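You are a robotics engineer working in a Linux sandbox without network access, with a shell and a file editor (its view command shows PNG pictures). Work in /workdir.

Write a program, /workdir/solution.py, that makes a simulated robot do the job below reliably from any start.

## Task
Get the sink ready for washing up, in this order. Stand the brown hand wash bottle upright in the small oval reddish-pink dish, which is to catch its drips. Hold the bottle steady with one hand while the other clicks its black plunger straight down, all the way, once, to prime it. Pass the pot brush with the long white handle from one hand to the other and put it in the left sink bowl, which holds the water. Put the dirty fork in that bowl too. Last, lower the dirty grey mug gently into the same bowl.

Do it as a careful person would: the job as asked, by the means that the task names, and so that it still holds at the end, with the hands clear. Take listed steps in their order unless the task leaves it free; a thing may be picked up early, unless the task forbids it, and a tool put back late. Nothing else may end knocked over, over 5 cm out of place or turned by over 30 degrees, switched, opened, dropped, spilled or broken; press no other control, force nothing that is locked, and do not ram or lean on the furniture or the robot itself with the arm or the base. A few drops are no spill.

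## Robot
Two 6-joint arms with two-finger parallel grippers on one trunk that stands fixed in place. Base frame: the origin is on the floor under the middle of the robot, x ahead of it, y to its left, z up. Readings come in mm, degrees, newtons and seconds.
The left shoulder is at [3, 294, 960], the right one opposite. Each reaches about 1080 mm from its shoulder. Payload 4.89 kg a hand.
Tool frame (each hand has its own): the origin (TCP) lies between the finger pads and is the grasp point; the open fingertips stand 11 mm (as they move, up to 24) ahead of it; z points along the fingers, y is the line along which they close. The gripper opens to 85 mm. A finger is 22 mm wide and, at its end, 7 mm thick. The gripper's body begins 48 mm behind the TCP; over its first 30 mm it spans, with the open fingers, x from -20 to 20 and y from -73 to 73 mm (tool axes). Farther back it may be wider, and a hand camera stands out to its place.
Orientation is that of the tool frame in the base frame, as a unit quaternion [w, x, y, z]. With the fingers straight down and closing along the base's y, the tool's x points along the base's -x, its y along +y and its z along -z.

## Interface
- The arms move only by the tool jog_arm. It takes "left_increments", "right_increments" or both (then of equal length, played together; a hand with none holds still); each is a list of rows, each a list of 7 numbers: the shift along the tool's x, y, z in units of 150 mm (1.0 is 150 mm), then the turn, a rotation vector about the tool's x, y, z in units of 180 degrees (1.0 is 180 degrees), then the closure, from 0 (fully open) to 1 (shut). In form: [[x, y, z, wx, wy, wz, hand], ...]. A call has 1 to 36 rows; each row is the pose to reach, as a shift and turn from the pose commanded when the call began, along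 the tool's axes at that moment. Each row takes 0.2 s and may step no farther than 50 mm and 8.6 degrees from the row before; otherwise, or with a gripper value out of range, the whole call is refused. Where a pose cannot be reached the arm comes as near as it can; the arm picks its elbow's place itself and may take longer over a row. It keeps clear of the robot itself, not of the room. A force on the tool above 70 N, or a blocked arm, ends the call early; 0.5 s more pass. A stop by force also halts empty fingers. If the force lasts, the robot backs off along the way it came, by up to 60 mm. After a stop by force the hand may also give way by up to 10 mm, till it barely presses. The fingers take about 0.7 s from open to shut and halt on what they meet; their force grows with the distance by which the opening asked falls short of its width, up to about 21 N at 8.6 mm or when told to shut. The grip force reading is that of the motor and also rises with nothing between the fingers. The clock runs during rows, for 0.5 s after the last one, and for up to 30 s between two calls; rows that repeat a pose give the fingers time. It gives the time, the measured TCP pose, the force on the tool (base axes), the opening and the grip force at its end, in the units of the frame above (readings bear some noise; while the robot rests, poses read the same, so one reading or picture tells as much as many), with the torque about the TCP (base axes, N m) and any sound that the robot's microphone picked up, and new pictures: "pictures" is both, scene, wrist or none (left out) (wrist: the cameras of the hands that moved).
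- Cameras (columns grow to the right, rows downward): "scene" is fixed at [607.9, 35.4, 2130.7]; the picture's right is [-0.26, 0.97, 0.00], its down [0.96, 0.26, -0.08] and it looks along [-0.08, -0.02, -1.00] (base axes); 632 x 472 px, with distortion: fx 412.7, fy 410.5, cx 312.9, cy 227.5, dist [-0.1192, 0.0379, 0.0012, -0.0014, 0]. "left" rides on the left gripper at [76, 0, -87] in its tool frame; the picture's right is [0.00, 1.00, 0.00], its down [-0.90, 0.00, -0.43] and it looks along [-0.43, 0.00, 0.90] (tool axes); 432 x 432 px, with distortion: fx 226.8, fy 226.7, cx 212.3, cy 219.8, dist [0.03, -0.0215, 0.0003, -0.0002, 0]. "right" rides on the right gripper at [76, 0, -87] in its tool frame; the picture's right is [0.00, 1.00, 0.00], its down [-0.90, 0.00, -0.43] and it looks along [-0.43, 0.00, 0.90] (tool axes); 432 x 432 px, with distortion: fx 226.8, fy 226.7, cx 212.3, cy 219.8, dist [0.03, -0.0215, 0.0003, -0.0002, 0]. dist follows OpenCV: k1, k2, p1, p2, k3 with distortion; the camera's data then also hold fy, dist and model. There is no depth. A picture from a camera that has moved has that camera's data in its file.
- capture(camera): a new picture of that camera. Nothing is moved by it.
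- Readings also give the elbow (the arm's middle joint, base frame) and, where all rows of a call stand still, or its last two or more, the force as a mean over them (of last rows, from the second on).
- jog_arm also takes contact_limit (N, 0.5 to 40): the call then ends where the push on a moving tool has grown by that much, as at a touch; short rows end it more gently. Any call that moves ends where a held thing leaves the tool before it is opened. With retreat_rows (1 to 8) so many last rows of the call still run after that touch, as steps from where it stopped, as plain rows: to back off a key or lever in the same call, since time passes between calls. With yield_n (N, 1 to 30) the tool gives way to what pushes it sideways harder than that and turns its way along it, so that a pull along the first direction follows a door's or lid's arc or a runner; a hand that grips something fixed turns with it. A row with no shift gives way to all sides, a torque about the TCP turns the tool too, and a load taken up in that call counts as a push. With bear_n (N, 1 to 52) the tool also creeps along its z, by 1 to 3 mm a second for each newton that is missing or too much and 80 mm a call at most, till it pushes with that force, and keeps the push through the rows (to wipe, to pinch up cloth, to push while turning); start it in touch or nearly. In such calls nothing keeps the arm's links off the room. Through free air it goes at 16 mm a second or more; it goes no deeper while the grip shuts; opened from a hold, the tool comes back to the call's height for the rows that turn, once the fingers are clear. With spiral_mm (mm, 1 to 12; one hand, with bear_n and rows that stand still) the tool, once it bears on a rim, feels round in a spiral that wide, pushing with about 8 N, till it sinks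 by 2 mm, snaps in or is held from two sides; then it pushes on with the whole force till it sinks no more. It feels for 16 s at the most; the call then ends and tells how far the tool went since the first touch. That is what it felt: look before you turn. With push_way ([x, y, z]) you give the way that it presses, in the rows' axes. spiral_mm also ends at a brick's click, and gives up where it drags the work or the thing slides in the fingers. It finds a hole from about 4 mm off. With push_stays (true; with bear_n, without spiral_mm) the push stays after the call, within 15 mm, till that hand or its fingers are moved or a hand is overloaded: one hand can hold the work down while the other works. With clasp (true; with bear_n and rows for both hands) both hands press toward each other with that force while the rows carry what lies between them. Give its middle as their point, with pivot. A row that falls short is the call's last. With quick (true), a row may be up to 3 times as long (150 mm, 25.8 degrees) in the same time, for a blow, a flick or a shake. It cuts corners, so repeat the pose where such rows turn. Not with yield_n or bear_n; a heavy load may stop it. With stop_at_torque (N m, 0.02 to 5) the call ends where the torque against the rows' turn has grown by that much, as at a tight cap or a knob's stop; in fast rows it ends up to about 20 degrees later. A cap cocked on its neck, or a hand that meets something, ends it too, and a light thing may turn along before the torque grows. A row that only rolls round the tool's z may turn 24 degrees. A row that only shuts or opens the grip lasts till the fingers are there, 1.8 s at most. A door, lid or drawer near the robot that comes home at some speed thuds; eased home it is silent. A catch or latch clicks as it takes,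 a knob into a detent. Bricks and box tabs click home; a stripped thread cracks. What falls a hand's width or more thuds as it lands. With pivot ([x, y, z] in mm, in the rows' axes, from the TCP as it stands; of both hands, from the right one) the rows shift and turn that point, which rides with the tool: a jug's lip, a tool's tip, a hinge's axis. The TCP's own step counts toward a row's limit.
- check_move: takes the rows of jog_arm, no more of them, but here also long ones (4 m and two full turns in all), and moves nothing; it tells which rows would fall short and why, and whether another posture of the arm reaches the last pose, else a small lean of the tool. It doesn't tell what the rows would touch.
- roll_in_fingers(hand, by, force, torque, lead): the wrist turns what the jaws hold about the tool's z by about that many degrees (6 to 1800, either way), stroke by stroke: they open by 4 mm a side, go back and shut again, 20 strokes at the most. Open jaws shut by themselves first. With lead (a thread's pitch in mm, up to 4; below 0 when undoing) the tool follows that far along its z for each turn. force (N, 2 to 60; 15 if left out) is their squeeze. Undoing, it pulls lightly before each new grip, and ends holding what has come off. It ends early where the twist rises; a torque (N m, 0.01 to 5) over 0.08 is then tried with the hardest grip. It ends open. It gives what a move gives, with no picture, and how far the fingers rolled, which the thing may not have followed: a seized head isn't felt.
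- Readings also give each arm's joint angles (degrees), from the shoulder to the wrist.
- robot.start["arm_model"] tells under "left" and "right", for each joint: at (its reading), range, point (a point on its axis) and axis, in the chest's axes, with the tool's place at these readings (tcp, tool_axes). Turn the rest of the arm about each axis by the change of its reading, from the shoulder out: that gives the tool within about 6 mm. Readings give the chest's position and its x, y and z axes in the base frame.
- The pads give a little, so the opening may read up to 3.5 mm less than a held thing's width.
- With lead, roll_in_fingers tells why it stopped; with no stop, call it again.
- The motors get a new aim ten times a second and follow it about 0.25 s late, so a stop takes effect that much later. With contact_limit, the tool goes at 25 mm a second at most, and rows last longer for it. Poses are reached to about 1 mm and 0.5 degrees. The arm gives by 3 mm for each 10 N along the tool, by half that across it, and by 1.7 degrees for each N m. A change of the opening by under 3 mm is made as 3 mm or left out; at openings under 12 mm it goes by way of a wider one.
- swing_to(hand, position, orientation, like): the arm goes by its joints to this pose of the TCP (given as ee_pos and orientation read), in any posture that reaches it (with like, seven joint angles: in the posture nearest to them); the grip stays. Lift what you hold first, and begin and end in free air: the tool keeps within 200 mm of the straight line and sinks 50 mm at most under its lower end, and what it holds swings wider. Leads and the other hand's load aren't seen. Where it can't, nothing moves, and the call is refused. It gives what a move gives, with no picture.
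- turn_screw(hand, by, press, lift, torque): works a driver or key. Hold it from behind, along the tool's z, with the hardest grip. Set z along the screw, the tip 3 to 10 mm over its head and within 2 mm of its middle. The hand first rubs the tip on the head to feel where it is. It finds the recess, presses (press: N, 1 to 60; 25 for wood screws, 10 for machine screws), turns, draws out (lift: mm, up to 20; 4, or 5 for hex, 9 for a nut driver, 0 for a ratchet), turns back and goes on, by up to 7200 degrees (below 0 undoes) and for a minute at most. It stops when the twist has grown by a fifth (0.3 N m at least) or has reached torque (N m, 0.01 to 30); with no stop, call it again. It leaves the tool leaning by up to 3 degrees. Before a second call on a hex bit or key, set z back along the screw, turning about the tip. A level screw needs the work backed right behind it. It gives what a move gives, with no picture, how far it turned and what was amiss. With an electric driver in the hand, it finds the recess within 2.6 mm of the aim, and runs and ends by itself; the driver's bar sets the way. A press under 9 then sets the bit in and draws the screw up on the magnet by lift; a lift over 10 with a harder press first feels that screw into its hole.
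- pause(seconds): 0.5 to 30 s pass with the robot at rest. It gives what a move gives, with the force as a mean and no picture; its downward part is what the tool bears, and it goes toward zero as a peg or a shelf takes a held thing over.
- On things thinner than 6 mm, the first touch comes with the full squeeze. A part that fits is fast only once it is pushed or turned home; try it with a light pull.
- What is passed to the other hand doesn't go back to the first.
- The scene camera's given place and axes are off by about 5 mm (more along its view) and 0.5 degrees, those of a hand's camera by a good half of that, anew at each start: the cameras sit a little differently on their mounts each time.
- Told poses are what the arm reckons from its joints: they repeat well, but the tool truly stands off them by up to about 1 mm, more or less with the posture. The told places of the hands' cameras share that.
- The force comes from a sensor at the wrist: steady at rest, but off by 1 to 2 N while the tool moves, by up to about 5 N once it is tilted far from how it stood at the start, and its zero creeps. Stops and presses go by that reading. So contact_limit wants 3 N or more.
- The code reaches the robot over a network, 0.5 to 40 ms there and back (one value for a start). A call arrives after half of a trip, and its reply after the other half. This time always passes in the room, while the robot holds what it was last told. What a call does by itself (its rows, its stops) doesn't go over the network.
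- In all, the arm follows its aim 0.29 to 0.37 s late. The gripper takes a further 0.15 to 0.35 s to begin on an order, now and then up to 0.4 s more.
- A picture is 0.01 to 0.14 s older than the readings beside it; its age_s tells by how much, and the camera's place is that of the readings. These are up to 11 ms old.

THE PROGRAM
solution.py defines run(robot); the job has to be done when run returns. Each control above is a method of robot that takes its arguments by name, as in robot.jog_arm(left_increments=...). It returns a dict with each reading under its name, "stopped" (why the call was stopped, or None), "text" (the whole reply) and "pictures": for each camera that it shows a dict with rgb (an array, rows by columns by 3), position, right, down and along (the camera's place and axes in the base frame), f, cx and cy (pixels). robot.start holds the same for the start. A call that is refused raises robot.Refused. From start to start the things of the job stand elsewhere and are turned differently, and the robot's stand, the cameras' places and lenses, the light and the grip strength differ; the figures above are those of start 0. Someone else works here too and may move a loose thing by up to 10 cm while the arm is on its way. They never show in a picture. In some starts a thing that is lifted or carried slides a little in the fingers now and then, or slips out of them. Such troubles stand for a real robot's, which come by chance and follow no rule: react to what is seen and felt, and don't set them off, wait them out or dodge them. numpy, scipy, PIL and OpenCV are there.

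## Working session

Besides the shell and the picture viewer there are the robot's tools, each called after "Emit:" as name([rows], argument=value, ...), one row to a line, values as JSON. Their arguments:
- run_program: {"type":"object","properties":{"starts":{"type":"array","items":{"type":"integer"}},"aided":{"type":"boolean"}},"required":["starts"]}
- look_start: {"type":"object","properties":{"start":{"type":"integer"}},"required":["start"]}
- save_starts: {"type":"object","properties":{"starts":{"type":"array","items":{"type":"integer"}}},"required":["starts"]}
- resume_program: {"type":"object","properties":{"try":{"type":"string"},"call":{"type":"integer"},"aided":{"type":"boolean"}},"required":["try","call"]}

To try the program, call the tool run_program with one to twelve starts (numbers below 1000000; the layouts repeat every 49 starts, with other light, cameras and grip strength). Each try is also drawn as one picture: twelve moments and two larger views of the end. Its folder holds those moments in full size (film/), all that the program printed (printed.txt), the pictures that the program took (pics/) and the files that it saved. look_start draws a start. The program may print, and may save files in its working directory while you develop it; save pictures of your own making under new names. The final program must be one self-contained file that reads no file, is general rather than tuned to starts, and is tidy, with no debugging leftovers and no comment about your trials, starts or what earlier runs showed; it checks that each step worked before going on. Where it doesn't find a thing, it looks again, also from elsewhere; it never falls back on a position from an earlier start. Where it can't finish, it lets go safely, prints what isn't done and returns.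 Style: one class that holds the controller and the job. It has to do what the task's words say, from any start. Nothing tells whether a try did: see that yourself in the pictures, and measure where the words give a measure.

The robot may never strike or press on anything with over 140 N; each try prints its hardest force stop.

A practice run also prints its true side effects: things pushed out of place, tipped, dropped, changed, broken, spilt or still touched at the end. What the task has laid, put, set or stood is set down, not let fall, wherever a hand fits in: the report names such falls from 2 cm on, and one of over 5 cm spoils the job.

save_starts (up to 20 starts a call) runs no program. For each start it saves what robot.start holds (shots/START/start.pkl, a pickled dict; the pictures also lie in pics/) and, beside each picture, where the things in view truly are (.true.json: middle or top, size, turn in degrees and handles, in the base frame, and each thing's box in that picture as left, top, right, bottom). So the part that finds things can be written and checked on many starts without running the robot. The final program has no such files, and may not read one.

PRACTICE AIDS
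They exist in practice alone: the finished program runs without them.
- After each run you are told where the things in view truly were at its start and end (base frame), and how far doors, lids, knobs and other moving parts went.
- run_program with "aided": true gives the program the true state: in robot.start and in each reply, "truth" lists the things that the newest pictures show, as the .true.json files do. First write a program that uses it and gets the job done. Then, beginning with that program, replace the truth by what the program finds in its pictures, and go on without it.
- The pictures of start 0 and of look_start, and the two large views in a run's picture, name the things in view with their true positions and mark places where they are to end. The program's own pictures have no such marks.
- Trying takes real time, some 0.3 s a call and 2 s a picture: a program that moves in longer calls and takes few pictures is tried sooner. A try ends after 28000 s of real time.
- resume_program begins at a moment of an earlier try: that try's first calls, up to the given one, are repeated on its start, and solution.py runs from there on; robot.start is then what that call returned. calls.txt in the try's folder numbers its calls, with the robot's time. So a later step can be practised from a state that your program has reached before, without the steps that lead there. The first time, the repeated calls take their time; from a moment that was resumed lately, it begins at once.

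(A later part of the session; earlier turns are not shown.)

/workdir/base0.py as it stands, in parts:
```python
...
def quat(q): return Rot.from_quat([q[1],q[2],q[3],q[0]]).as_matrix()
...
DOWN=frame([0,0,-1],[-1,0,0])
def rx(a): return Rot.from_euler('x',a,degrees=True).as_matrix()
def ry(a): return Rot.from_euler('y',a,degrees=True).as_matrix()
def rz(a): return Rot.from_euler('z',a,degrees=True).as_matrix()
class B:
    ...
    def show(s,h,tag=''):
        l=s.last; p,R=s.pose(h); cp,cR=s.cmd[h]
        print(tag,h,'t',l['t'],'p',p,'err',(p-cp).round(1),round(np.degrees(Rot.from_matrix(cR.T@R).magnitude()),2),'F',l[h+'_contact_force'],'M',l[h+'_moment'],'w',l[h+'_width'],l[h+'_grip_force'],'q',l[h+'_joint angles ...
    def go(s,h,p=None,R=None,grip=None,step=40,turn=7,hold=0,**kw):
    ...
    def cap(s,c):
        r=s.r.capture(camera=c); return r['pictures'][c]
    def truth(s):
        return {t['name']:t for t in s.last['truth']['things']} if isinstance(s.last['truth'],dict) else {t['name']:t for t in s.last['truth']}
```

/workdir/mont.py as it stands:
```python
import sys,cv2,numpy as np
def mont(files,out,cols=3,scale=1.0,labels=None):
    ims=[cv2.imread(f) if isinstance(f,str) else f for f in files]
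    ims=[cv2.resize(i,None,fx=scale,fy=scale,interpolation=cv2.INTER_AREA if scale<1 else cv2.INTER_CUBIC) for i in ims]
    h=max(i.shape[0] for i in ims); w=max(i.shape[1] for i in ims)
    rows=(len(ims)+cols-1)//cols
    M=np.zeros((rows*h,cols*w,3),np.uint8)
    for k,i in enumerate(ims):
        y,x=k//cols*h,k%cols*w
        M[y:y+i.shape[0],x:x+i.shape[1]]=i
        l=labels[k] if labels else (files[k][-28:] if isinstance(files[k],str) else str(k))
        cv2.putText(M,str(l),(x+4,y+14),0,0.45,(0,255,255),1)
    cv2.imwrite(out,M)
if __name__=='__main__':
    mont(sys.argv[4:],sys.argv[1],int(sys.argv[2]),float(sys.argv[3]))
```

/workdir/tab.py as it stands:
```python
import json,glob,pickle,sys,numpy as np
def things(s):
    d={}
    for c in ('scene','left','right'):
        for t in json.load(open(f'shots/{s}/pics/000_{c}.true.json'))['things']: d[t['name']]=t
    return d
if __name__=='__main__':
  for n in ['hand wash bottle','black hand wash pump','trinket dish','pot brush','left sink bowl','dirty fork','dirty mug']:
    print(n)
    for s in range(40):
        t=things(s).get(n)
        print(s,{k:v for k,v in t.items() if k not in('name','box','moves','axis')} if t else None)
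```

View /workdir/v/a.png

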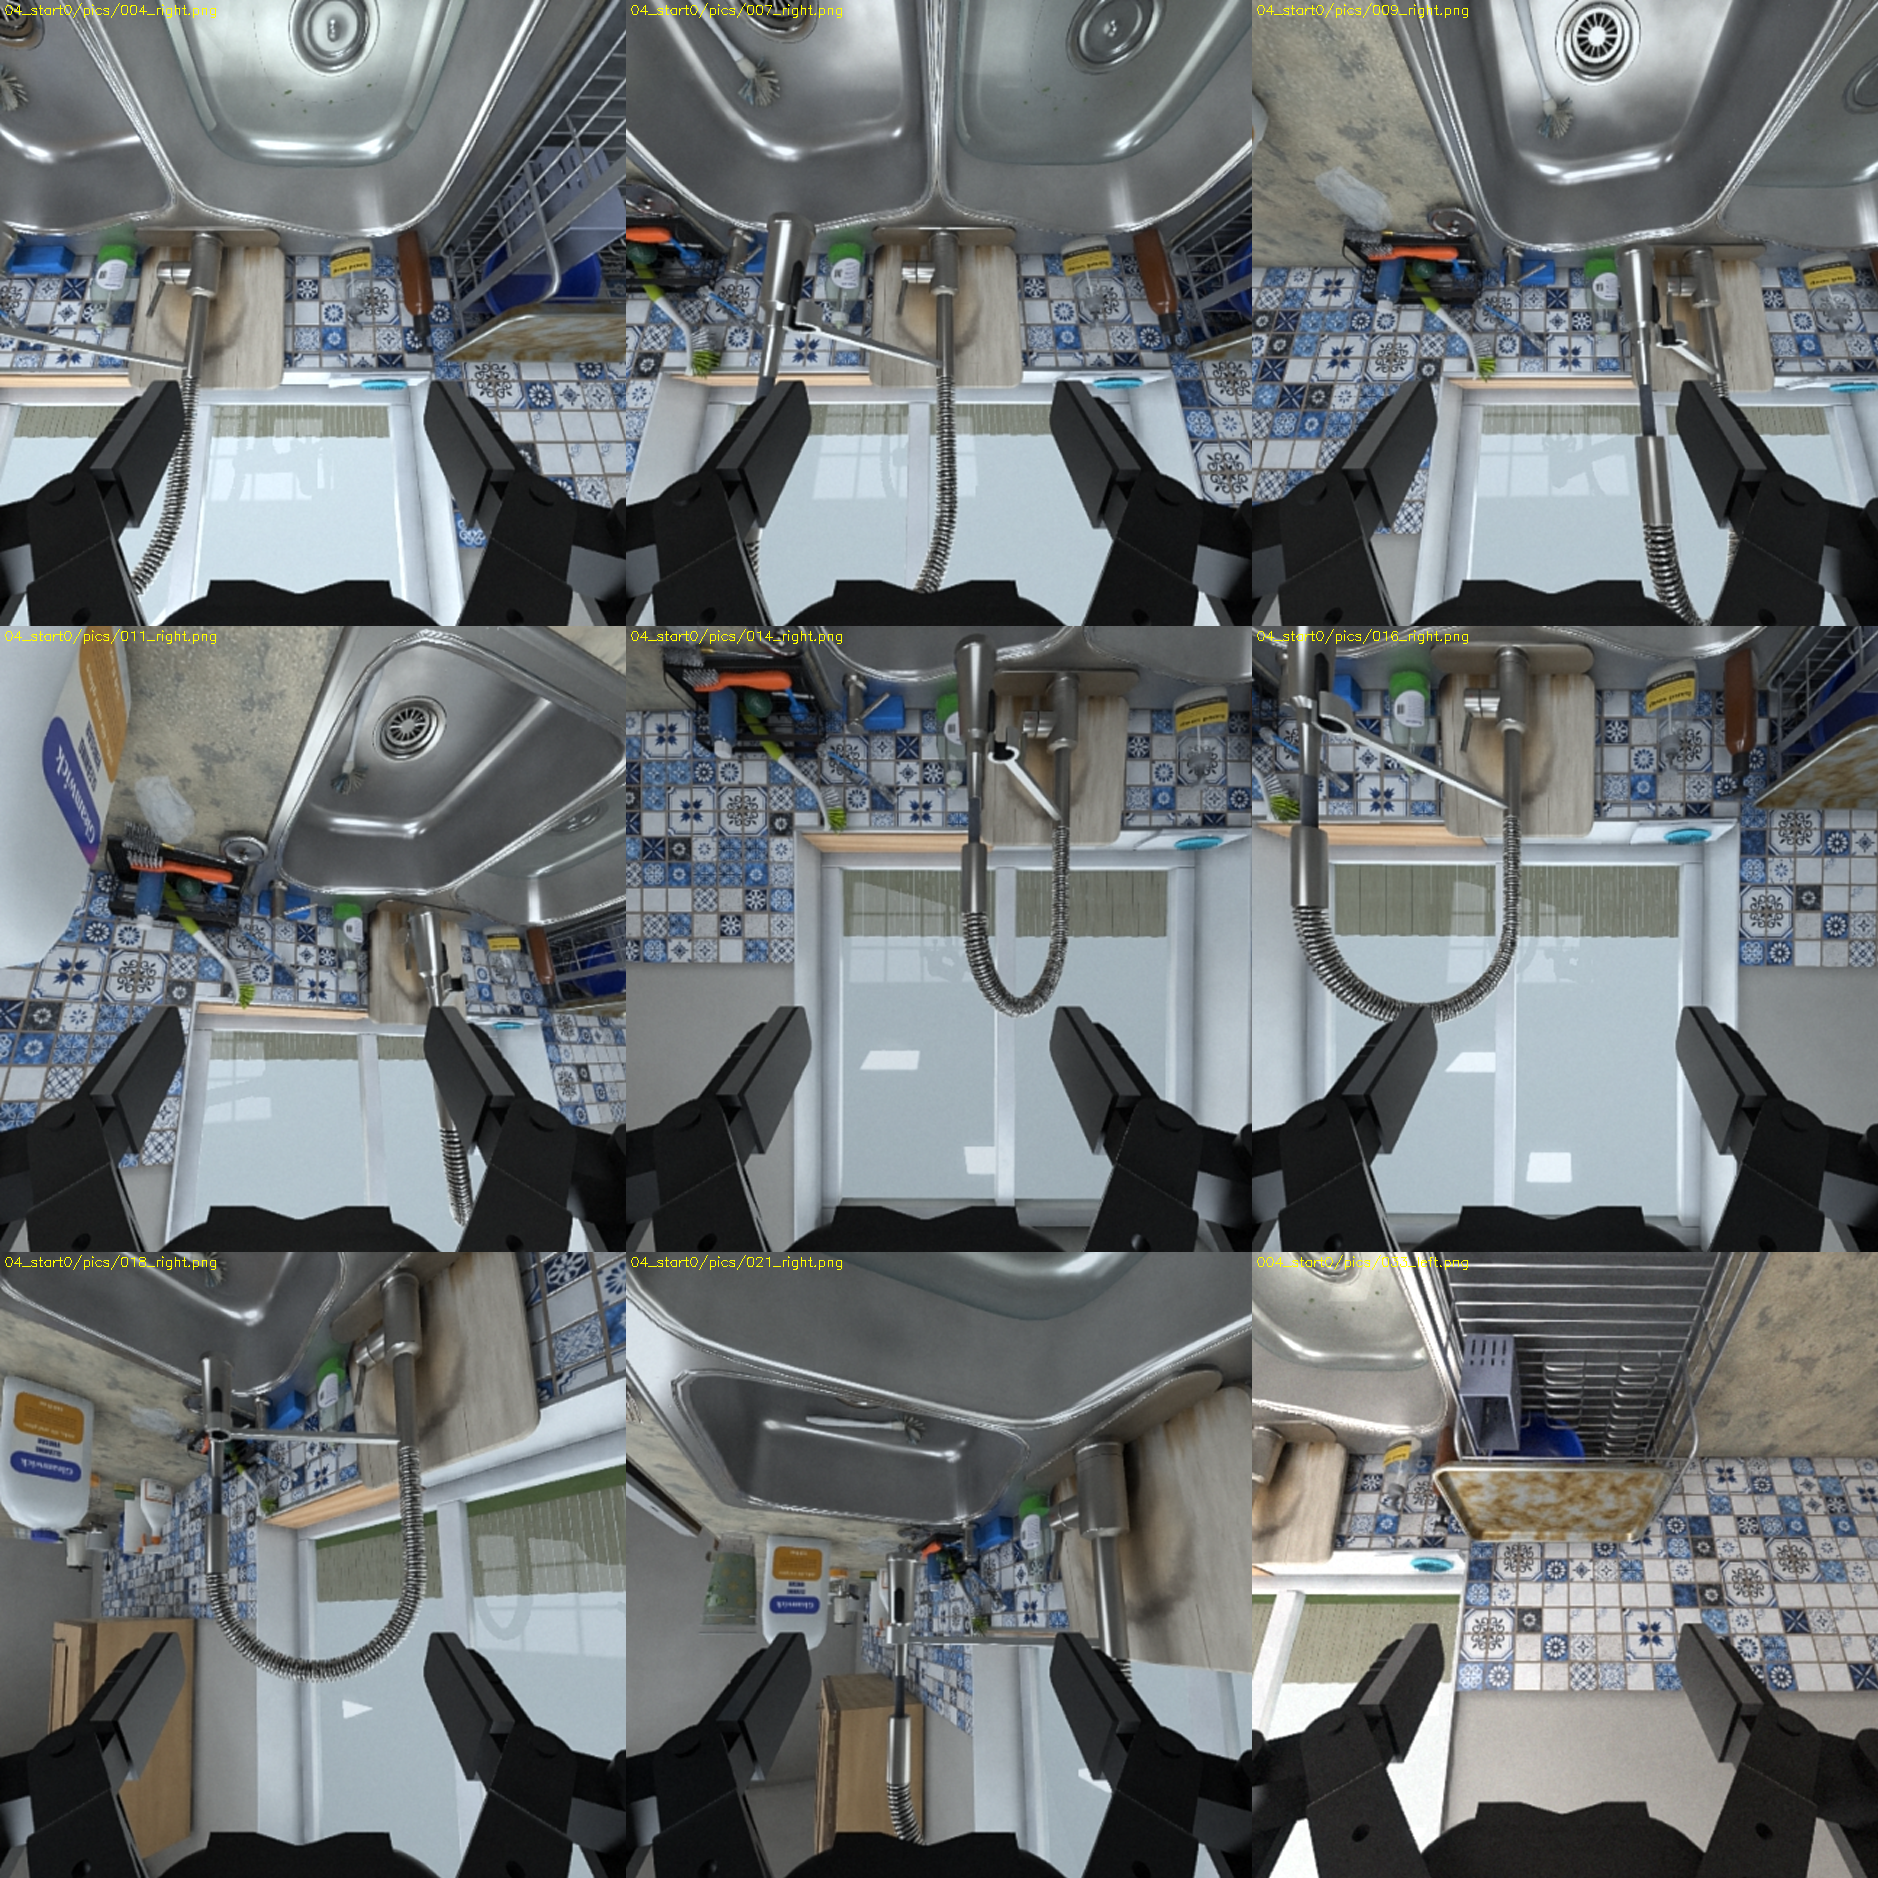

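View /workdir/v/b.png

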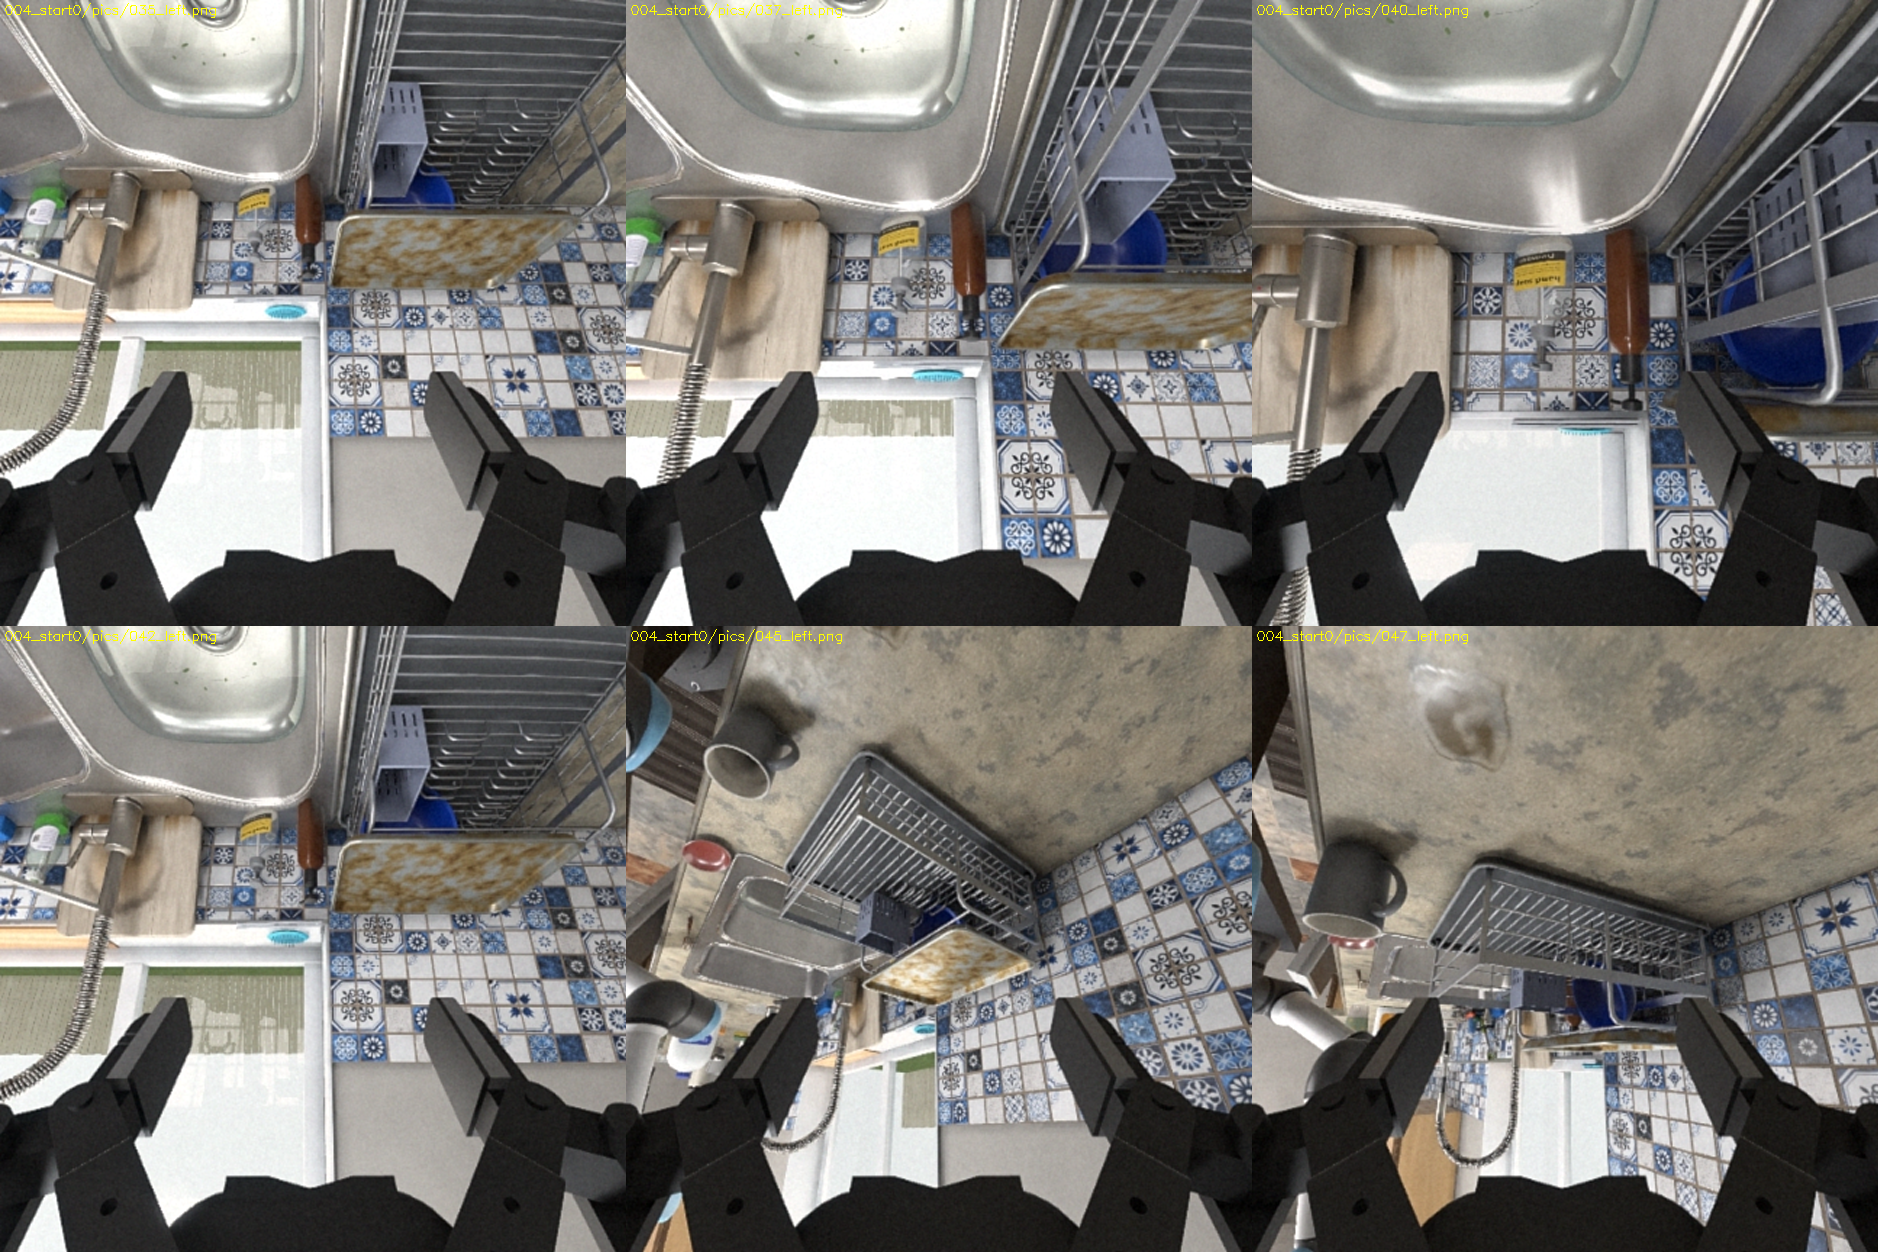

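```bash
cd /workdir; cat > geo.py <<'E'
import json,cv2,numpy as np,pickle
class Cam:
    def __init__(s,d,rgb=None):
        s.p=np.array(d['position'],float); s.R=np.array([d['right'],d['down'],d['along']],float)
        u,_,vt=np.linalg.svd(s.R); s.R=u@vt
        s.K=np.array([[d['f'],0,d['cx']],[0,d.get('fy',d['f']),d['cy']],[0,0,1.]]); s.d=np.array(d.get('dist',np.zeros(5)),float)
        s.rgb=rgb if rgb is not None else d.get('rgb')
    def proj(s,P):
        P=np.asarray(P,float); c=(P-s.p)@s.R.T; z=np.where(c[...,2]>1,c[...,2],np.nan)
        x,y=c[...,0]/z,c[...,1]/z; r=x*x+y*y; k1,k2,p1,p2,k3=s.d
        r=np.where(r<2.6,r,np.nan)
        f=1+r*(k1+r*(k2+r*k3))
        return np.stack([s.K[0,0]*(x*f+2*p1*x*y+p2*(r+2*x*x))+s.K[0,2],s.K[1,1]*(y*f+p1*(r+2*y*y)+2*p2*x*y)+s.K[1,2]],-1)
    def ray(s,uv):
        uv=np.asarray(uv,float); n=cv2.undistortPoints(uv.reshape(-1,1,2),s.K,s.d).reshape(-1,2)
        d=np.c_[n,np.ones(len(n))]@s.R; d/=np.linalg.norm(d,axis=1,keepdims=True); return d.reshape(uv.shape[:-1]+(3,))
    def plane(s,uv,v,ax=2):
        d=s.ray(uv); return s.p+d*((v-s.p[ax])/d[...,ax])[...,None]
    def ortho(s,o,ex,ey,w,h):
        g=np.array(o,float)+np.arange(w)[None,:,None]*np.array(ex,float)+np.arange(h)[:,None,None]*np.array(ey,float)
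        uv=np.nan_to_num(s.proj(g),nan=-9).astype(np.float32)
        return cv2.remap(s.rgb,uv[...,0],uv[...,1],cv2.INTER_CUBIC)
def load(f):
    f=f[:-4] if f.endswith('.png') else f
    return Cam(json.load(open(f+'.json')),cv2.imread(f+'.png')[...,::-1].copy())
def tri(obs):
    A=np.zeros((3,3));b=np.zeros(3)
    for c,uv in obs:
        d=c.ray(uv);M=np.eye(3)-np.outer(d,d);A+=M;b+=M@c.p
    P=np.linalg.solve(A,b)
    return P,[round(float(np.linalg.norm(c.proj(P)-uv)),1) for c,uv in obs]
E
cat > t1.py <<'E'
from geo import *
P='runs/004_start0/pics/'
A=[load(P+n) for n in '004_right 007_right 009_right 011_right 014_right 016_right 018_right 021_right 033_left'.split()]
Bb=[load(P+n+'_left') for n in '035 037 040 042 045 047'.split()]
def T(name,a=(),b=()):
    o=[]
    for L,pts in((A,a),(Bb,b)):
        for x,y in pts:
            k=int(y//626)*3+int(x//626); o.append((L[k],(np.array([x%626,y%626])+.5)/1.45-.5))
    p,e=tri(o); print(name,(p-[638,-95,0]).round(),e)
T('spray tip',[(790,217),(1635,252),(424,915),(972,640),(210,1360),(901,1557)])
T('ring',[(808,324),(1667,343),(1004,755),(1333,718),(218,1437),(897,1634)])
T('collar top',[(1657,522),(974,908),(1311,905),(217,1572),(898,1783)])
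T('arm at post',[(188,365),(940,362),(1058,817),(1508,806),(402,1441)])
T('post base',[(206,238),(944,237),(1513,652),(402,1277),(1100,1446)],[(125,178),(735,205)])
T('post body top',[(202,293),(944,291),(1063,743),(1513,724),(403,1350),(1103,1533)],[(120,226),(724,271),(1320,325)])
T('lever tip',[(151,317),(900,316),(1467,750),(356,1403)],[(68,245),(662,291)])
T('arch top',[(1018,1008),(1420,1012),(320,1670)])
T('tray near right',[(447,358),(1757,805),(1436,1470)],[(343,219),(1024,286)])
T('tray far right',[(1474,1539)],[(331,286),(999,347)])
T('tray near left',[(1672,1466)],[(583,212),(583,838),(866,985)])
T('board top l',[(282,386),(1020,386),(1122,841),(1591,833)],[(192,308),(820,376)])
T('window corner l',[(1229,829),(1738,829),(1466,1550)],[(322,297),(991,356)])
T('window corner r',[(665,375),(1443,376),(796,828),(196,1002)])
T('soap pump',[(357,320),(1202,775),(1668,752),(1396,1503)],[(257,246),(903,306),(1546,364)])
T('jug cap',[(40,1540),(790,1645)])
T('cab corner',[(55,1625),(822,1685)])
T('rack top near left',[],[(860,818),(1482,958)])
T('rack top near right',[],[(783,916),(1432,985)])
T('rack tray corner near left',[],[(866,753),(1478,860)])
E
python3 t1.py
cat > t2.py <<'E'
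from geo import *
from tab import things
from mont import mont
ims=[]
for s,c in((0,'right'),(0,'left'),(1,'scene'),(10,'scene')):
    b=things(s)['left sink bowl']['top']; C=load(f'shots/{s}/pics/000_{c}')
    im=C.ortho([b[0]+400,b[1]+900,910],[0,-1,0],[-1,0,0],1900,800)[...,::-1].copy()
    for y in range(-1000,901,100):
        cv2.putText(im,str(y),(900-y-10,790),0,.45,(0,255,255),1)
        for x in range(-400,401,100): cv2.circle(im,(900-y,400-x),2,(0,0,255),-1)
    for x in range(-400,401,100): cv2.putText(im,str(x),(2,400-x+4),0,.45,(0,255,255),1)
    ims.append(im)
mont([ims[0],ims[3]],'v/a.png',1)
E
python3 t2.py
```

```text
spray tip [  33. -360. 1035.] [2.5, 1.9, 3.1, 6.8, 2.8, 3.2]
ring [  29. -329. 1154.] [2.4, 3.7, 2.1, 4.0, 2.1, 3.2]
collar top [  39. -358. 1333.] [3.4, 3.1, 1.6, 1.3, 3.7]
arm at post [ 233. -191. 1152.] [1.4, 1.5, 1.4, 0.6, 1.5]
post base [ 230. -182.  920.] [3.2, 2.3, 4.4, 7.0, 6.0, 2.7, 3.2]
post body top [ 231. -182. 1028.] [1.9, 1.9, 2.5, 2.8, 3.5, 2.8, 1.0, 0.2, 2.5]
lever tip [ 218. -254. 1075.] [2.2, 2.4, 2.3, 2.0, 2.7, 4.6]
arch top [ 145. -283. 1464.] [2.4, 5.2, 3.4]
tray near right [ 128.  200. 1130.] [25.0, 44.5, 17.0, 20.7, 22.6]
tray far right [ 292.  225. 1127.] [0.4, 0.9, 0.8]
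tray near left [ -38.  461. 1210.] [30.9, 16.1, 17.4, 9.3]
board top l [ 293.  -49. 1175.] [1.4, 3.4, 2.5, 1.1, 0.6, 2.4]
window corner l [ 323.  210. 1141.] [6.8, 7.9, 2.5, 1.9, 4.6]
window corner r [ 310. -679. 1150.] [2.5, 1.0, 2.6, 1.0]
soap pump [ 250.   77. 1069.] [1.9, 0.8, 6.6, 2.2, 2.4, 3.1, 4.4]
jug cap [-125. -972. 1197.] [3.7, 2.5]
cab corner [  -15. -1692.  1427.] [0.5, 0.3]
rack top near left [-137.  572. 1040.] [0.3, 0.4]
rack top near right [-128.  187.  998.] [1.2, 1.2]
rack tray corner near left [-154.  588.  919.] [2.0, 2.3]
```

View /workdir/v/a.png

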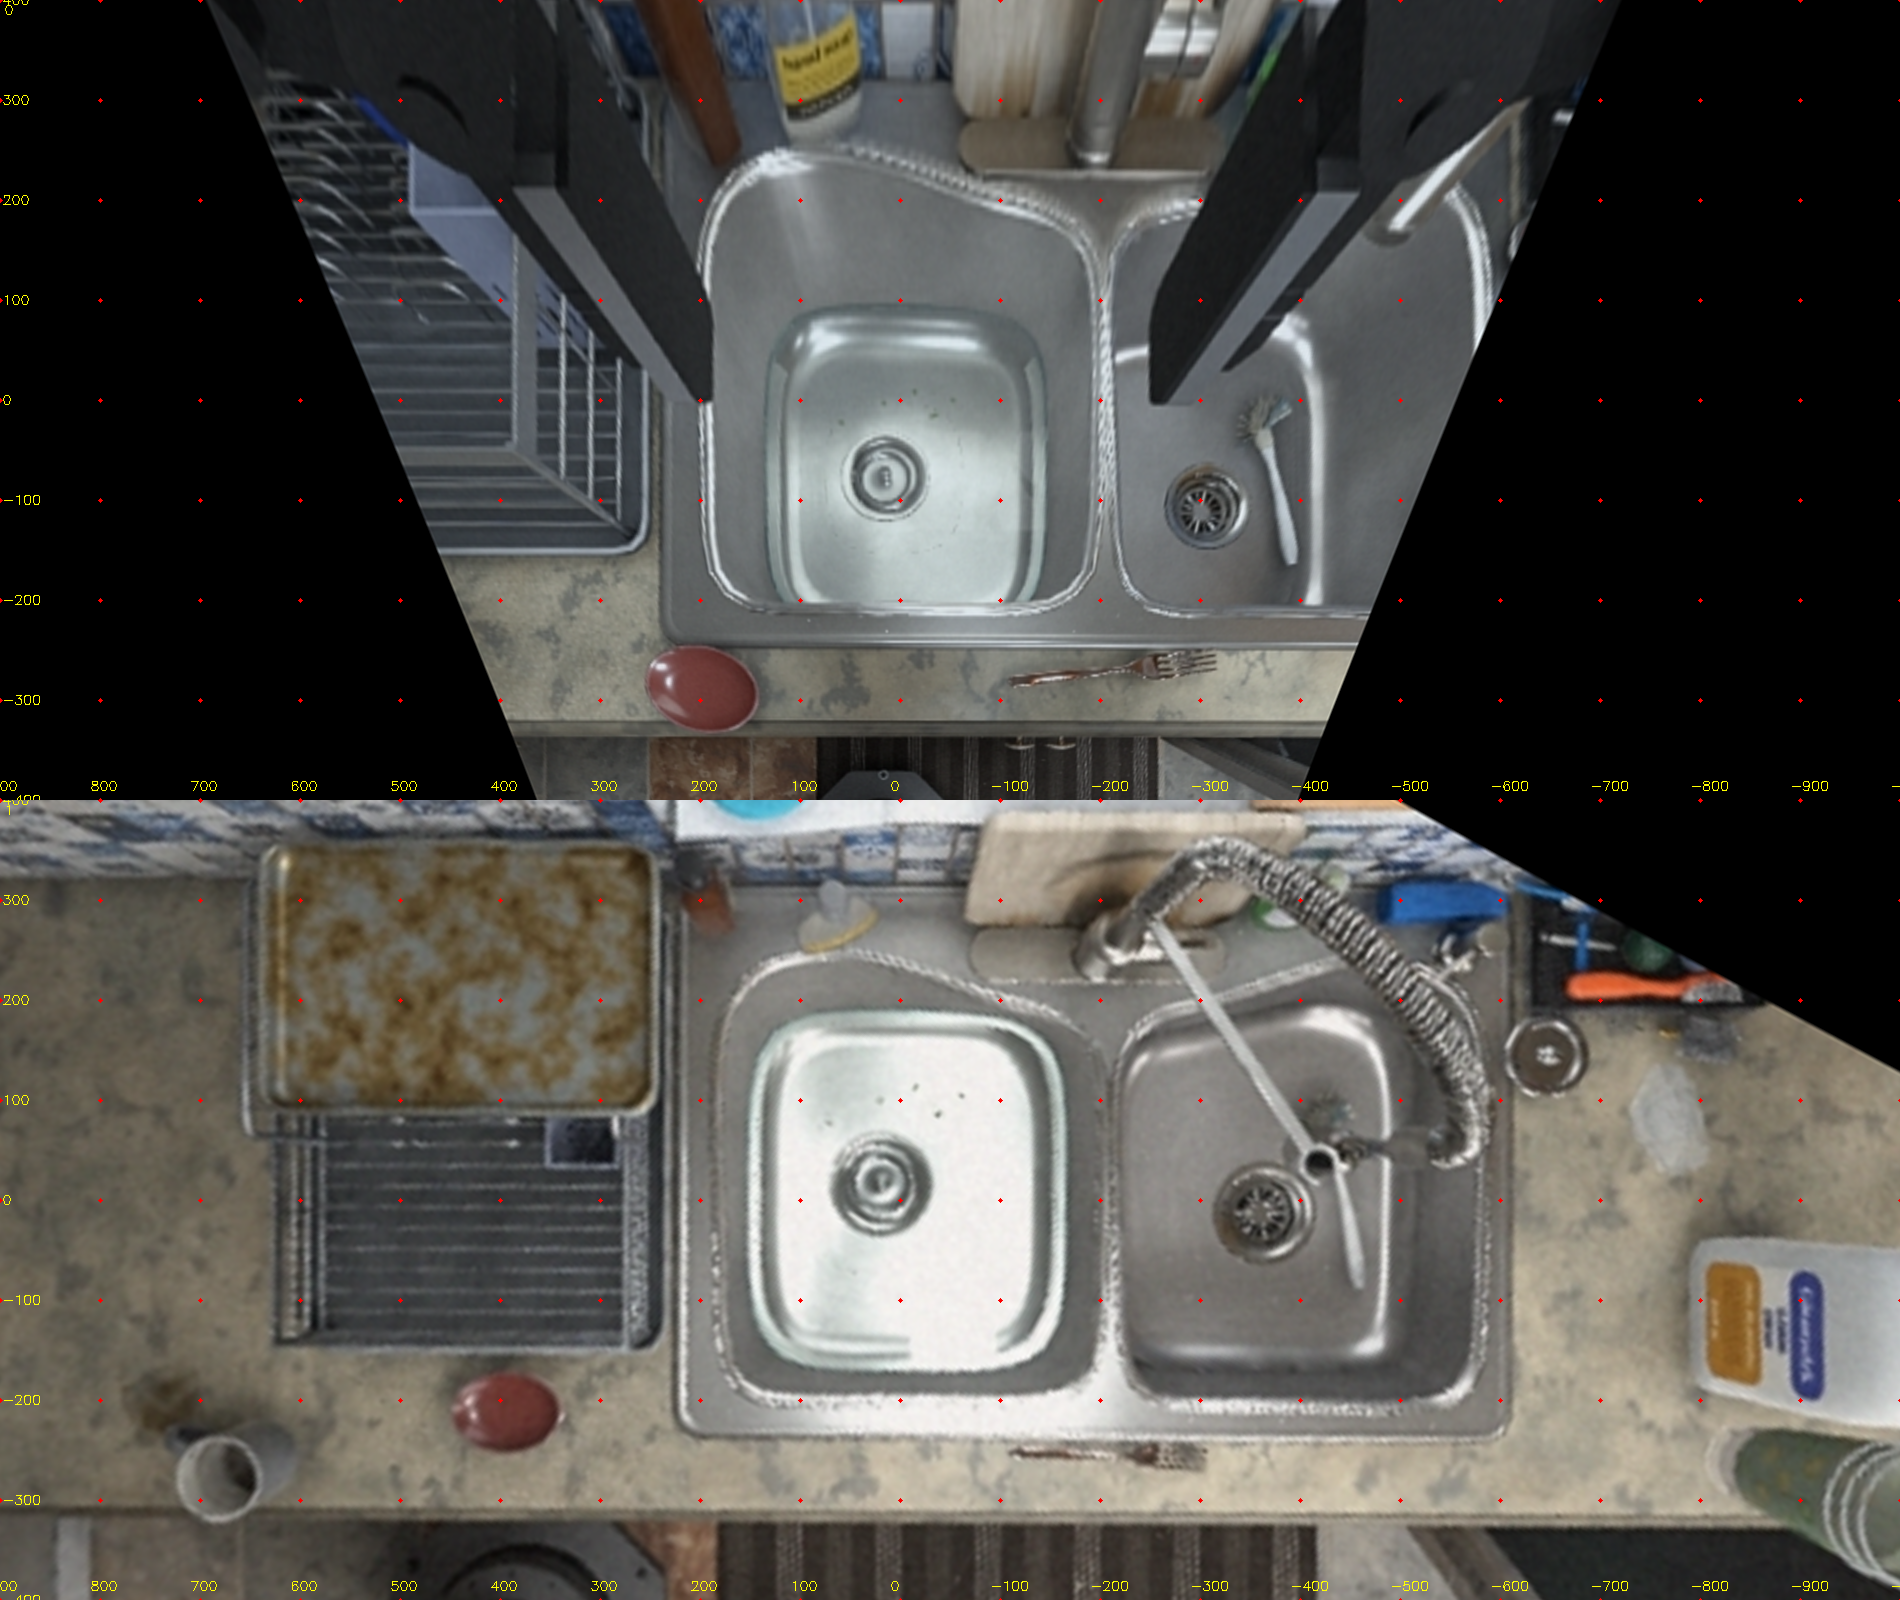

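```bash
cd /workdir
python3 - <<'E'
import pickle,numpy as np
for s in (0,1,2,10,33):
    st=pickle.load(open(f'/workdir/shots/{s}/start.pkl','rb'))
    for h in ('left','right'):
        m=st['arm_model'][h]; P=np.array(m['point'])
        print(s,h,P[0],np.linalg.norm(np.diff(P,axis=0),axis=1).round(1),round(np.linalg.norm(P[-1]-m['tcp']),1),st['chest position'],st[h+'_width'])
E
cat > kin.py <<'E'
import numpy as np
SIDE={'left':1,'right':-1}
def fk(hand,q):
    q=np.radians(np.asarray(q,float)); s=SIDE[hand]; t=-q[...,0]; o=np.zeros_like(t)
    r=np.stack([np.cos(t),np.sin(t),o],-1); a=np.stack([-np.sin(t),np.cos(t),o],-1)
    u=lambda f:np.sin(f)[...,None]*r+np.cos(f)[...,None]*[0,0,1.]
    B=np.array([60,420,960.]); E=B-7*a+425*u(q[...,1]); W1=E+392*u(q[...,1]+q[...,2]); W2=W1-127*a
    f=q[...,1]+q[...,2]-q[...,3]; n=u(f+np.pi/2); W3=W2+100*n
    z=-a*np.cos(q[...,4:5])+u(f+np.pi)*np.sin(q[...,4:5])
    x=-n*np.cos(q[...,5:6])+np.cross(z,n)*np.sin(q[...,5:6])
    M=np.array([1,s,1]); x=x*M; z=z*M
    return (W3*M+242*z),np.stack([x,np.cross(z,x),z],-1)
E
python3 - <<'E'
import pickle,numpy as np,sys
sys.path.insert(0,'/workdir')
from kin import *; from base0 import quat,Rot
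for s in (0,1,2,10,33):
    st=pickle.load(open(f'/workdir/shots/{s}/start.pkl','rb'))
    for h in ('left','right'):
        q=np.delete(st[h+'_joint angles'],2); p,R=fk(h,q)
        print((p-st[h+'_ee_pos']).round(1),np.degrees(Rot.from_matrix(R.T@quat(st[h+'_orientation'])).magnitude()).round(2))
print(fk('right',[-70.2,-41.9,115.2,91.9,48.1,-63.2])); print(fk('left',[-71.2,10.1,80.3,57.1,57.8,-140.9]))
E
cat > e2.py <<'E'
def run(robot):
    b=B(robot)
    # look at the other gripper from several sides
    b.go('left',[480,170,1300],DOWN); b.show('left')
    b.go('right',[480,-60,1330],rx(65)@rz(90)@DOWN); b.show('right'); b.cap('right')
    b.go('left',[480,170,1300],rz(90)@DOWN); b.cap('right')
    b.go('left',grip=1.,hold=5); b.show('left'); b.cap('right'); b.cap('left')
    b.go('left',grip=.5,hold=5); b.show('left'); b.cap('right'); b.cap('left')
    b.go('left',grip=.25,hold=5); b.show('left'); b.cap('right'); b.cap('left')
    b.go('left',[480,170,1300],rz(-90)@DOWN,grip=0.); b.cap('right')
    b.go('left',[480,260,1200],DOWN); b.cap('right')
    b.go('right',[450,-200,1300],DOWN)
    # mug, dish
    b.go('left',[430,418,1120],DOWN); b.cap('left')
    b.go('left',[370,418,1100],ry(25)@DOWN); b.cap('left')
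    b.go('left',[430,418,1200],DOWN)
    b.go('left',[400,130,1200],DOWN)
    b.go('left',[400,110,1020],DOWN); b.cap('left')
    b.go('left',[370,110,1000],ry(20)@DOWN); b.cap('left')
    b.go('left',[400,300,1300],DOWN)
    b.go('right',[420,-300,1020],DOWN); b.cap('right')
    b.go('right',[380,-300,990],ry(20)@DOWN); b.cap('right')
    b.go('right',[380,-280,1000],rz(-90)@DOWN); b.cap('right')
    b.go('right',[500,-580,1050],ry(-10)@DOWN); b.cap('right')
    b.go('right',[600,-590,900],ry(-10)@DOWN); b.cap('right'); b.show('right')
    b.go('right',[600,-580,830],rz(12)@ry(-10)@DOWN); b.cap('right'); b.show('right')
    b.go('right',[620,-550,850],rz(-60)@DOWN); b.cap('right'); b.show('right')
    b.go('right',[560,-560,950],DOWN)
    b.go('right',[480,-500,1100],DOWN)
    b.go('right',[600,-120,1100],DOWN); b.cap('right')
    b.go('right',[740,-20,1070],rz(35)@ry(-60)@DOWN); b.cap('right'); b.show('right')
    b.go('right',[800,30,1060],rz(35)@ry(-60)@DOWN); b.cap('right'); b.show('right')
    b.go('right',[780,70,1100],rz(10)@ry(-60)@DOWN); b.cap('right'); b.show('right')
E
cat base0.py e2.py > solution.py
```

```text
0 left [ 60. 420.   0.] [138.    0.  444.7 392.  127.  141.4] 142.0 [-0.2, 0.0, 960.1] 85.3
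0 right [  60. -420.    0.] [138.    0.  444.7 392.  127.  141.4] 142.1 [-0.2, 0.0, 960.1] 85.3
1 left [ 60. 420.   0.] [138.    0.  444.7 392.  127.  141.5] 142.0 [0.1, 0.0, 960.2] 85.2
1 right [  60. -420.    0.] [138.    0.  444.7 392.  127.  141.5] 142.0 [0.1, 0.0, 960.2] 85.2
2 left [ 60. 420.   0.] [138.    0.  444.7 392.  127.  141.4] 142.1 [0.1, -0.2, 960.2] 85.3
2 right [  60. -420.    0.] [138.    0.  444.8 391.9 127.1 141.3] 142.1 [0.1, -0.2, 960.2] 85.3
10 left [ 60. 420.   0.] [138.    0.  444.7 392.  127.  141.4] 142.0 [-0.0, 0.0, 959.9] 85.3
10 right [  60. -420.    0.] [138.    0.  444.8 392.  127.  141.4] 142.0 [-0.0, 0.0, 959.9] 85.3
33 left [ 60. 420.   0.] [138.    0.  444.8 392.  127.  141.5] 142.0 [-0.2, -0.1, 960.0] 85.3
33 right [  60. -420.    0.] [138.    0.  444.8 391.9 126.9 141.4] 142.0 [-0.2, -0.1, 960.0] 85.3
[-0.   0.2 -0. ] 0.0
[-0.  -0.1  0. ] 0.1
[-0.1 -0.   0.1] 0.0
[0.2 0.  0.2] 0.0
[-0.1  0.1  0.2] 0.1
[ 0.4 -0.2  0.5] 0.14
[-0.4 -0.1 -0.3] 0.01
[ 0.2  0.1 -0.3] 0.1
[-0.3  0.2  0.4] 0.08
[0.2 0.5 0.2] 0.04
(array([ 420.74573488, -549.31308658, 1250.15839894]), array([[-7.05432822e-01, -3.34005329e-03,  7.08768917e-01],
       [-1.87092932e-03,  9.99994188e-01,  2.85032099e-03],
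       [-7.08774318e-01,  6.84653426e-04, -7.05434971e-01]]))
(array([ 449.97442209,  749.58189748, 1149.61933212]), array([[-3.55633656e-01,  8.64691899e-01,  3.54728943e-01],
       [ 6.11337861e-01,  5.02302238e-01, -6.11521448e-01],
       [-7.06958784e-01, -6.18374722e-04, -7.07254477e-01]]))
```

Emit:
run_program(starts=[0])

```text
start 0: the program ran to its end; ended at 71 s after 54 calls; force stops 1, the hardest at 70 N; side effects: baking pan is still touched; picture: runs/005_start0/film.png
truly, at the start (base frame, mm): hand wash bottle middle [883.0, 87.0, 1007.0], turned 45.0 degrees; trinket dish middle [349.0, 94.0, 919.0], turned -107.0 degrees; black hand wash pump middle [885.0, 85.0, 1122.0], slid to -0.0 (shut 0.0, open 12.0); pot brush middle [639.0, -572.0, 770.0], turned 12.0 degrees; left sink bowl top [638.0, -95.0, 751.0], turned -90.0 degrees; dirty fork middle [368.0, -297.0, 921.0], turned -84.0 degrees; dirty mug middle [369.0, 418.0, 957.0], turned 45.0 degrees
truly, at the end (base frame, mm): hand wash bottle middle [883.0, 87.0, 1007.0], turned 45.0 degrees; trinket dish middle [349.0, 94.0, 919.0], turned -107.0 degrees; black hand wash pump middle [885.0, 85.0, 1122.0], slid to -0.0 (shut 0.0, open 12.0); pot brush middle [639.0, -572.0, 770.0], turned 12.0 degrees; left sink bowl top [638.0, -95.0, 751.0], turned -90.0 degrees; dirty fork middle [368.0, -297.0, 921.0], turned -84.0 degrees; dirty mug middle [369.0, 418.0, 957.0], turned 45.0 degrees; grey hand soap pump middle [901.0, -20.0, 1078.0], slid to -0.0 (shut 0.0, open 12.0); cutlery holder middle [714.0, 205.0, 995.0], turned -90.0 degrees; hand soap bottle middle [903.0, -19.0, 984.0], turned -63.0 degrees; silicone scrubber middle [981.0, 40.0, 1163.0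], turned -90.0 degrees; dish cloth middle [985.0, 25.0, 1154.0], its own corners [[932.0, 109.0, 1150.0], [939.0, -60.0, 1151.0], [945.0, -62.0, 1157.0], [935.0, 106.0, 1157.0]], 53% lying open; mixing bowl middle [861.0, 262.0, 1010.0], turned -89.0 degrees; baking pan middle [824.0, 302.0, 1120.0], turned -91.0 degrees; dish rack middle [705.0, 326.0, 1012.0], turned -90.0 degrees; dish rack drip tray middle [705.0, 326.0, 918.0], turned -90.0 degrees
truly, parts that move: black hand wash pump slides from 0 (shut) to 12 (open) mm: -0 at the start, -0 to -0 on the way, -0 at the end; tap spout turns from 0 (shut) to -75 (open) degrees: 0 at the start, 0 to 0 on the way, 0 at the end; pull-down spray head slides from 0 (shut) to 60 (open) mm: -0 at the start, -0 to -0 on the way, -0 at the end; soap dispenser pump slides from 0 (shut) to 14 (open) mm: -0 at the start, -0 to -0 on the way, -0 at the end; tap heat collar turns from 0 (shut) to 60 (open) degrees: 0 at the start, 0 to 0 on the way, 0 at the end; tap lever turns from 0 (shut) to 40 (open) degrees: 0 at the start, 0 to 0 on the way, 0 at the end; grey hand soap pump slides from 0 (shut) to 12 (open) mm: -0 at the start, -0 to -0 on the way, -0 at the end
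4.8, 66.2, 90.0, 105.0] None
 right t 54.7 p [ 600.4 -588.9  899.8] err [ 0.4  1.1 -0.2] 0.12 F [-1.3, -0.3, -0.2] M [0.04, -0.19, -0.01] w 85.3 0.0 q [-33.5, 14.5, 0.0, 114.7, 137.5, 84.5, -33.2] None
STOP right t 55.8 p [ 600.3 -585.2  876.2] err [ 0.3 -5.2 46.2] 8.2 F [-1.2, 0.1, -0.3] M [0.04, -0.2, -0.01] w 85.3 0.1 q [-33.2, 16.8, 0.0, 116.3, 141.6, 84.6, -36.7] stopped in row 2 (right hand): the force on the tool passed its limit at 70 N (the readings are from after the stop); the commanded pose is now the measured one
t: 55.8
left_ee_pos: [399.3, 301.4, 1300.5]
left_orientation: [0.0, -0.001, 1.0, -0.001]
left_contact_force: [0.0, 0.8, -0.2]
left_moment: [-0.07, 0.02, -0.01]
left_width: 85.3
left_grip_force: 0.0
left_joint angles: [-2.4, -16.0, 0.0, 79.6, 63.6, 90.0, -2.3]
left_elbow: [-56.0, 408.1, 1369.0]
right_ee_pos: [600.3, -585.2, 876.2]
right_orientation: [0.087, -0.034, 0.996, -0.004]
right_contact_forc
 right t 55.8 p [ 600.3 -585.2  876.2] err [0. 0. 0.] 0.0 F [-1.2, 0.1, -0.3] M [0.04, -0.2, -0.01] w 85.3 0.1 q [-33.2, 16.8, 0.0, 116.3, 141.6, 84.6, -36.7] stopped in row 2 (right hand): the force on the tool passed its limit at 70 N (the readings are from after the stop); the commanded pose is now the measured one
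 right t 58.5 p [ 620.5 -550.7  849.9] err [ 0.5 -0.7 -0.1] 0.85 F [-0.4, -0.3, 0.6] M [0.03, -0.09, -0.01] w 85.3 0.1 q [-26.8, 23.1, 0.0, 108.1, 130.6, 89.4, 32.8] None
STOP right t 68.3 p [ 737.3  -22.7 1078.2] err [-2.7 -2.7  8.2] 0.79 F [-2.5, 2.4, -0.8] M [-0.15, -0.3, -0.46] w 85.3 0.0 q [15.0, 26.4, 0.0, 99.1, 184.2, 72.1, -9.8] None
t: 68.3
left_ee_pos: [400.0, 300.3, 1300.2]
left_orientation: [-0.001, -0.001, 1.0, 0.0]
left_contact_force: [0.1, 0.2, 0.2]
left_moment: [-0.02, 0.01, 0.01]
left_width: 85.3
left_grip_force: 0.1
left_joint angles: [-2.4, -15.9, 0.0, 79.6, 63.6, 90.0, -2.3]
left_elbow: [-56.0, 408.1, 1369.0]
right_ee_pos: [737.3, -22.7, 1078.2]
right_orientation: [0.477, -0.259, 0.825, 0.157]
right_contact_force: 
 right t 68.3 p [ 737.3  -22.7 1078.2] err [0. 0. 0.] 0.0 F [-2.5, 2.4, -0.8] M [-0.15, -0.3, -0.46] w 85.3 0.0 q [15.0, 26.4, 0.0, 99.1, 184.2, 72.1, -9.8] None
 right t 69.6 p [ 800.1   29.7 1058.9] err [ 0.1 -0.3 -1.1] 0.46 F [-2.2, 2.5, -0.4] M [-0.2, -0.24, -0.44] w 85.3 0.0 q [18.2, 37.2, 0.0, 84.2, 180.3, 75.0, -8.5] None
 right t 71.2 p [ 779.6   69.7 1099.7] err [-0.4 -0.3 -0.3] 0.22 F [-1.9, -1.1, -2.1] M [0.06, -0.41, -0.01] w 85.3 0.0 q [30.1, 37.9, 0.0, 76.2, 172.4, 107.2, 10.3] None
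```

```bash
cd /workdir; R=$(ls -d runs/* | tail -1); python3 mont.py v/a.png 4 1.1 $(ls $R/pics/*.png | grep -v 000_ | head -16);  python3 mont.py v/b.png 3 1.45 $(ls $R/pics/*.png | grep -v 000_ | tail -n +17 | head -9)
```

```text
(no output)
```

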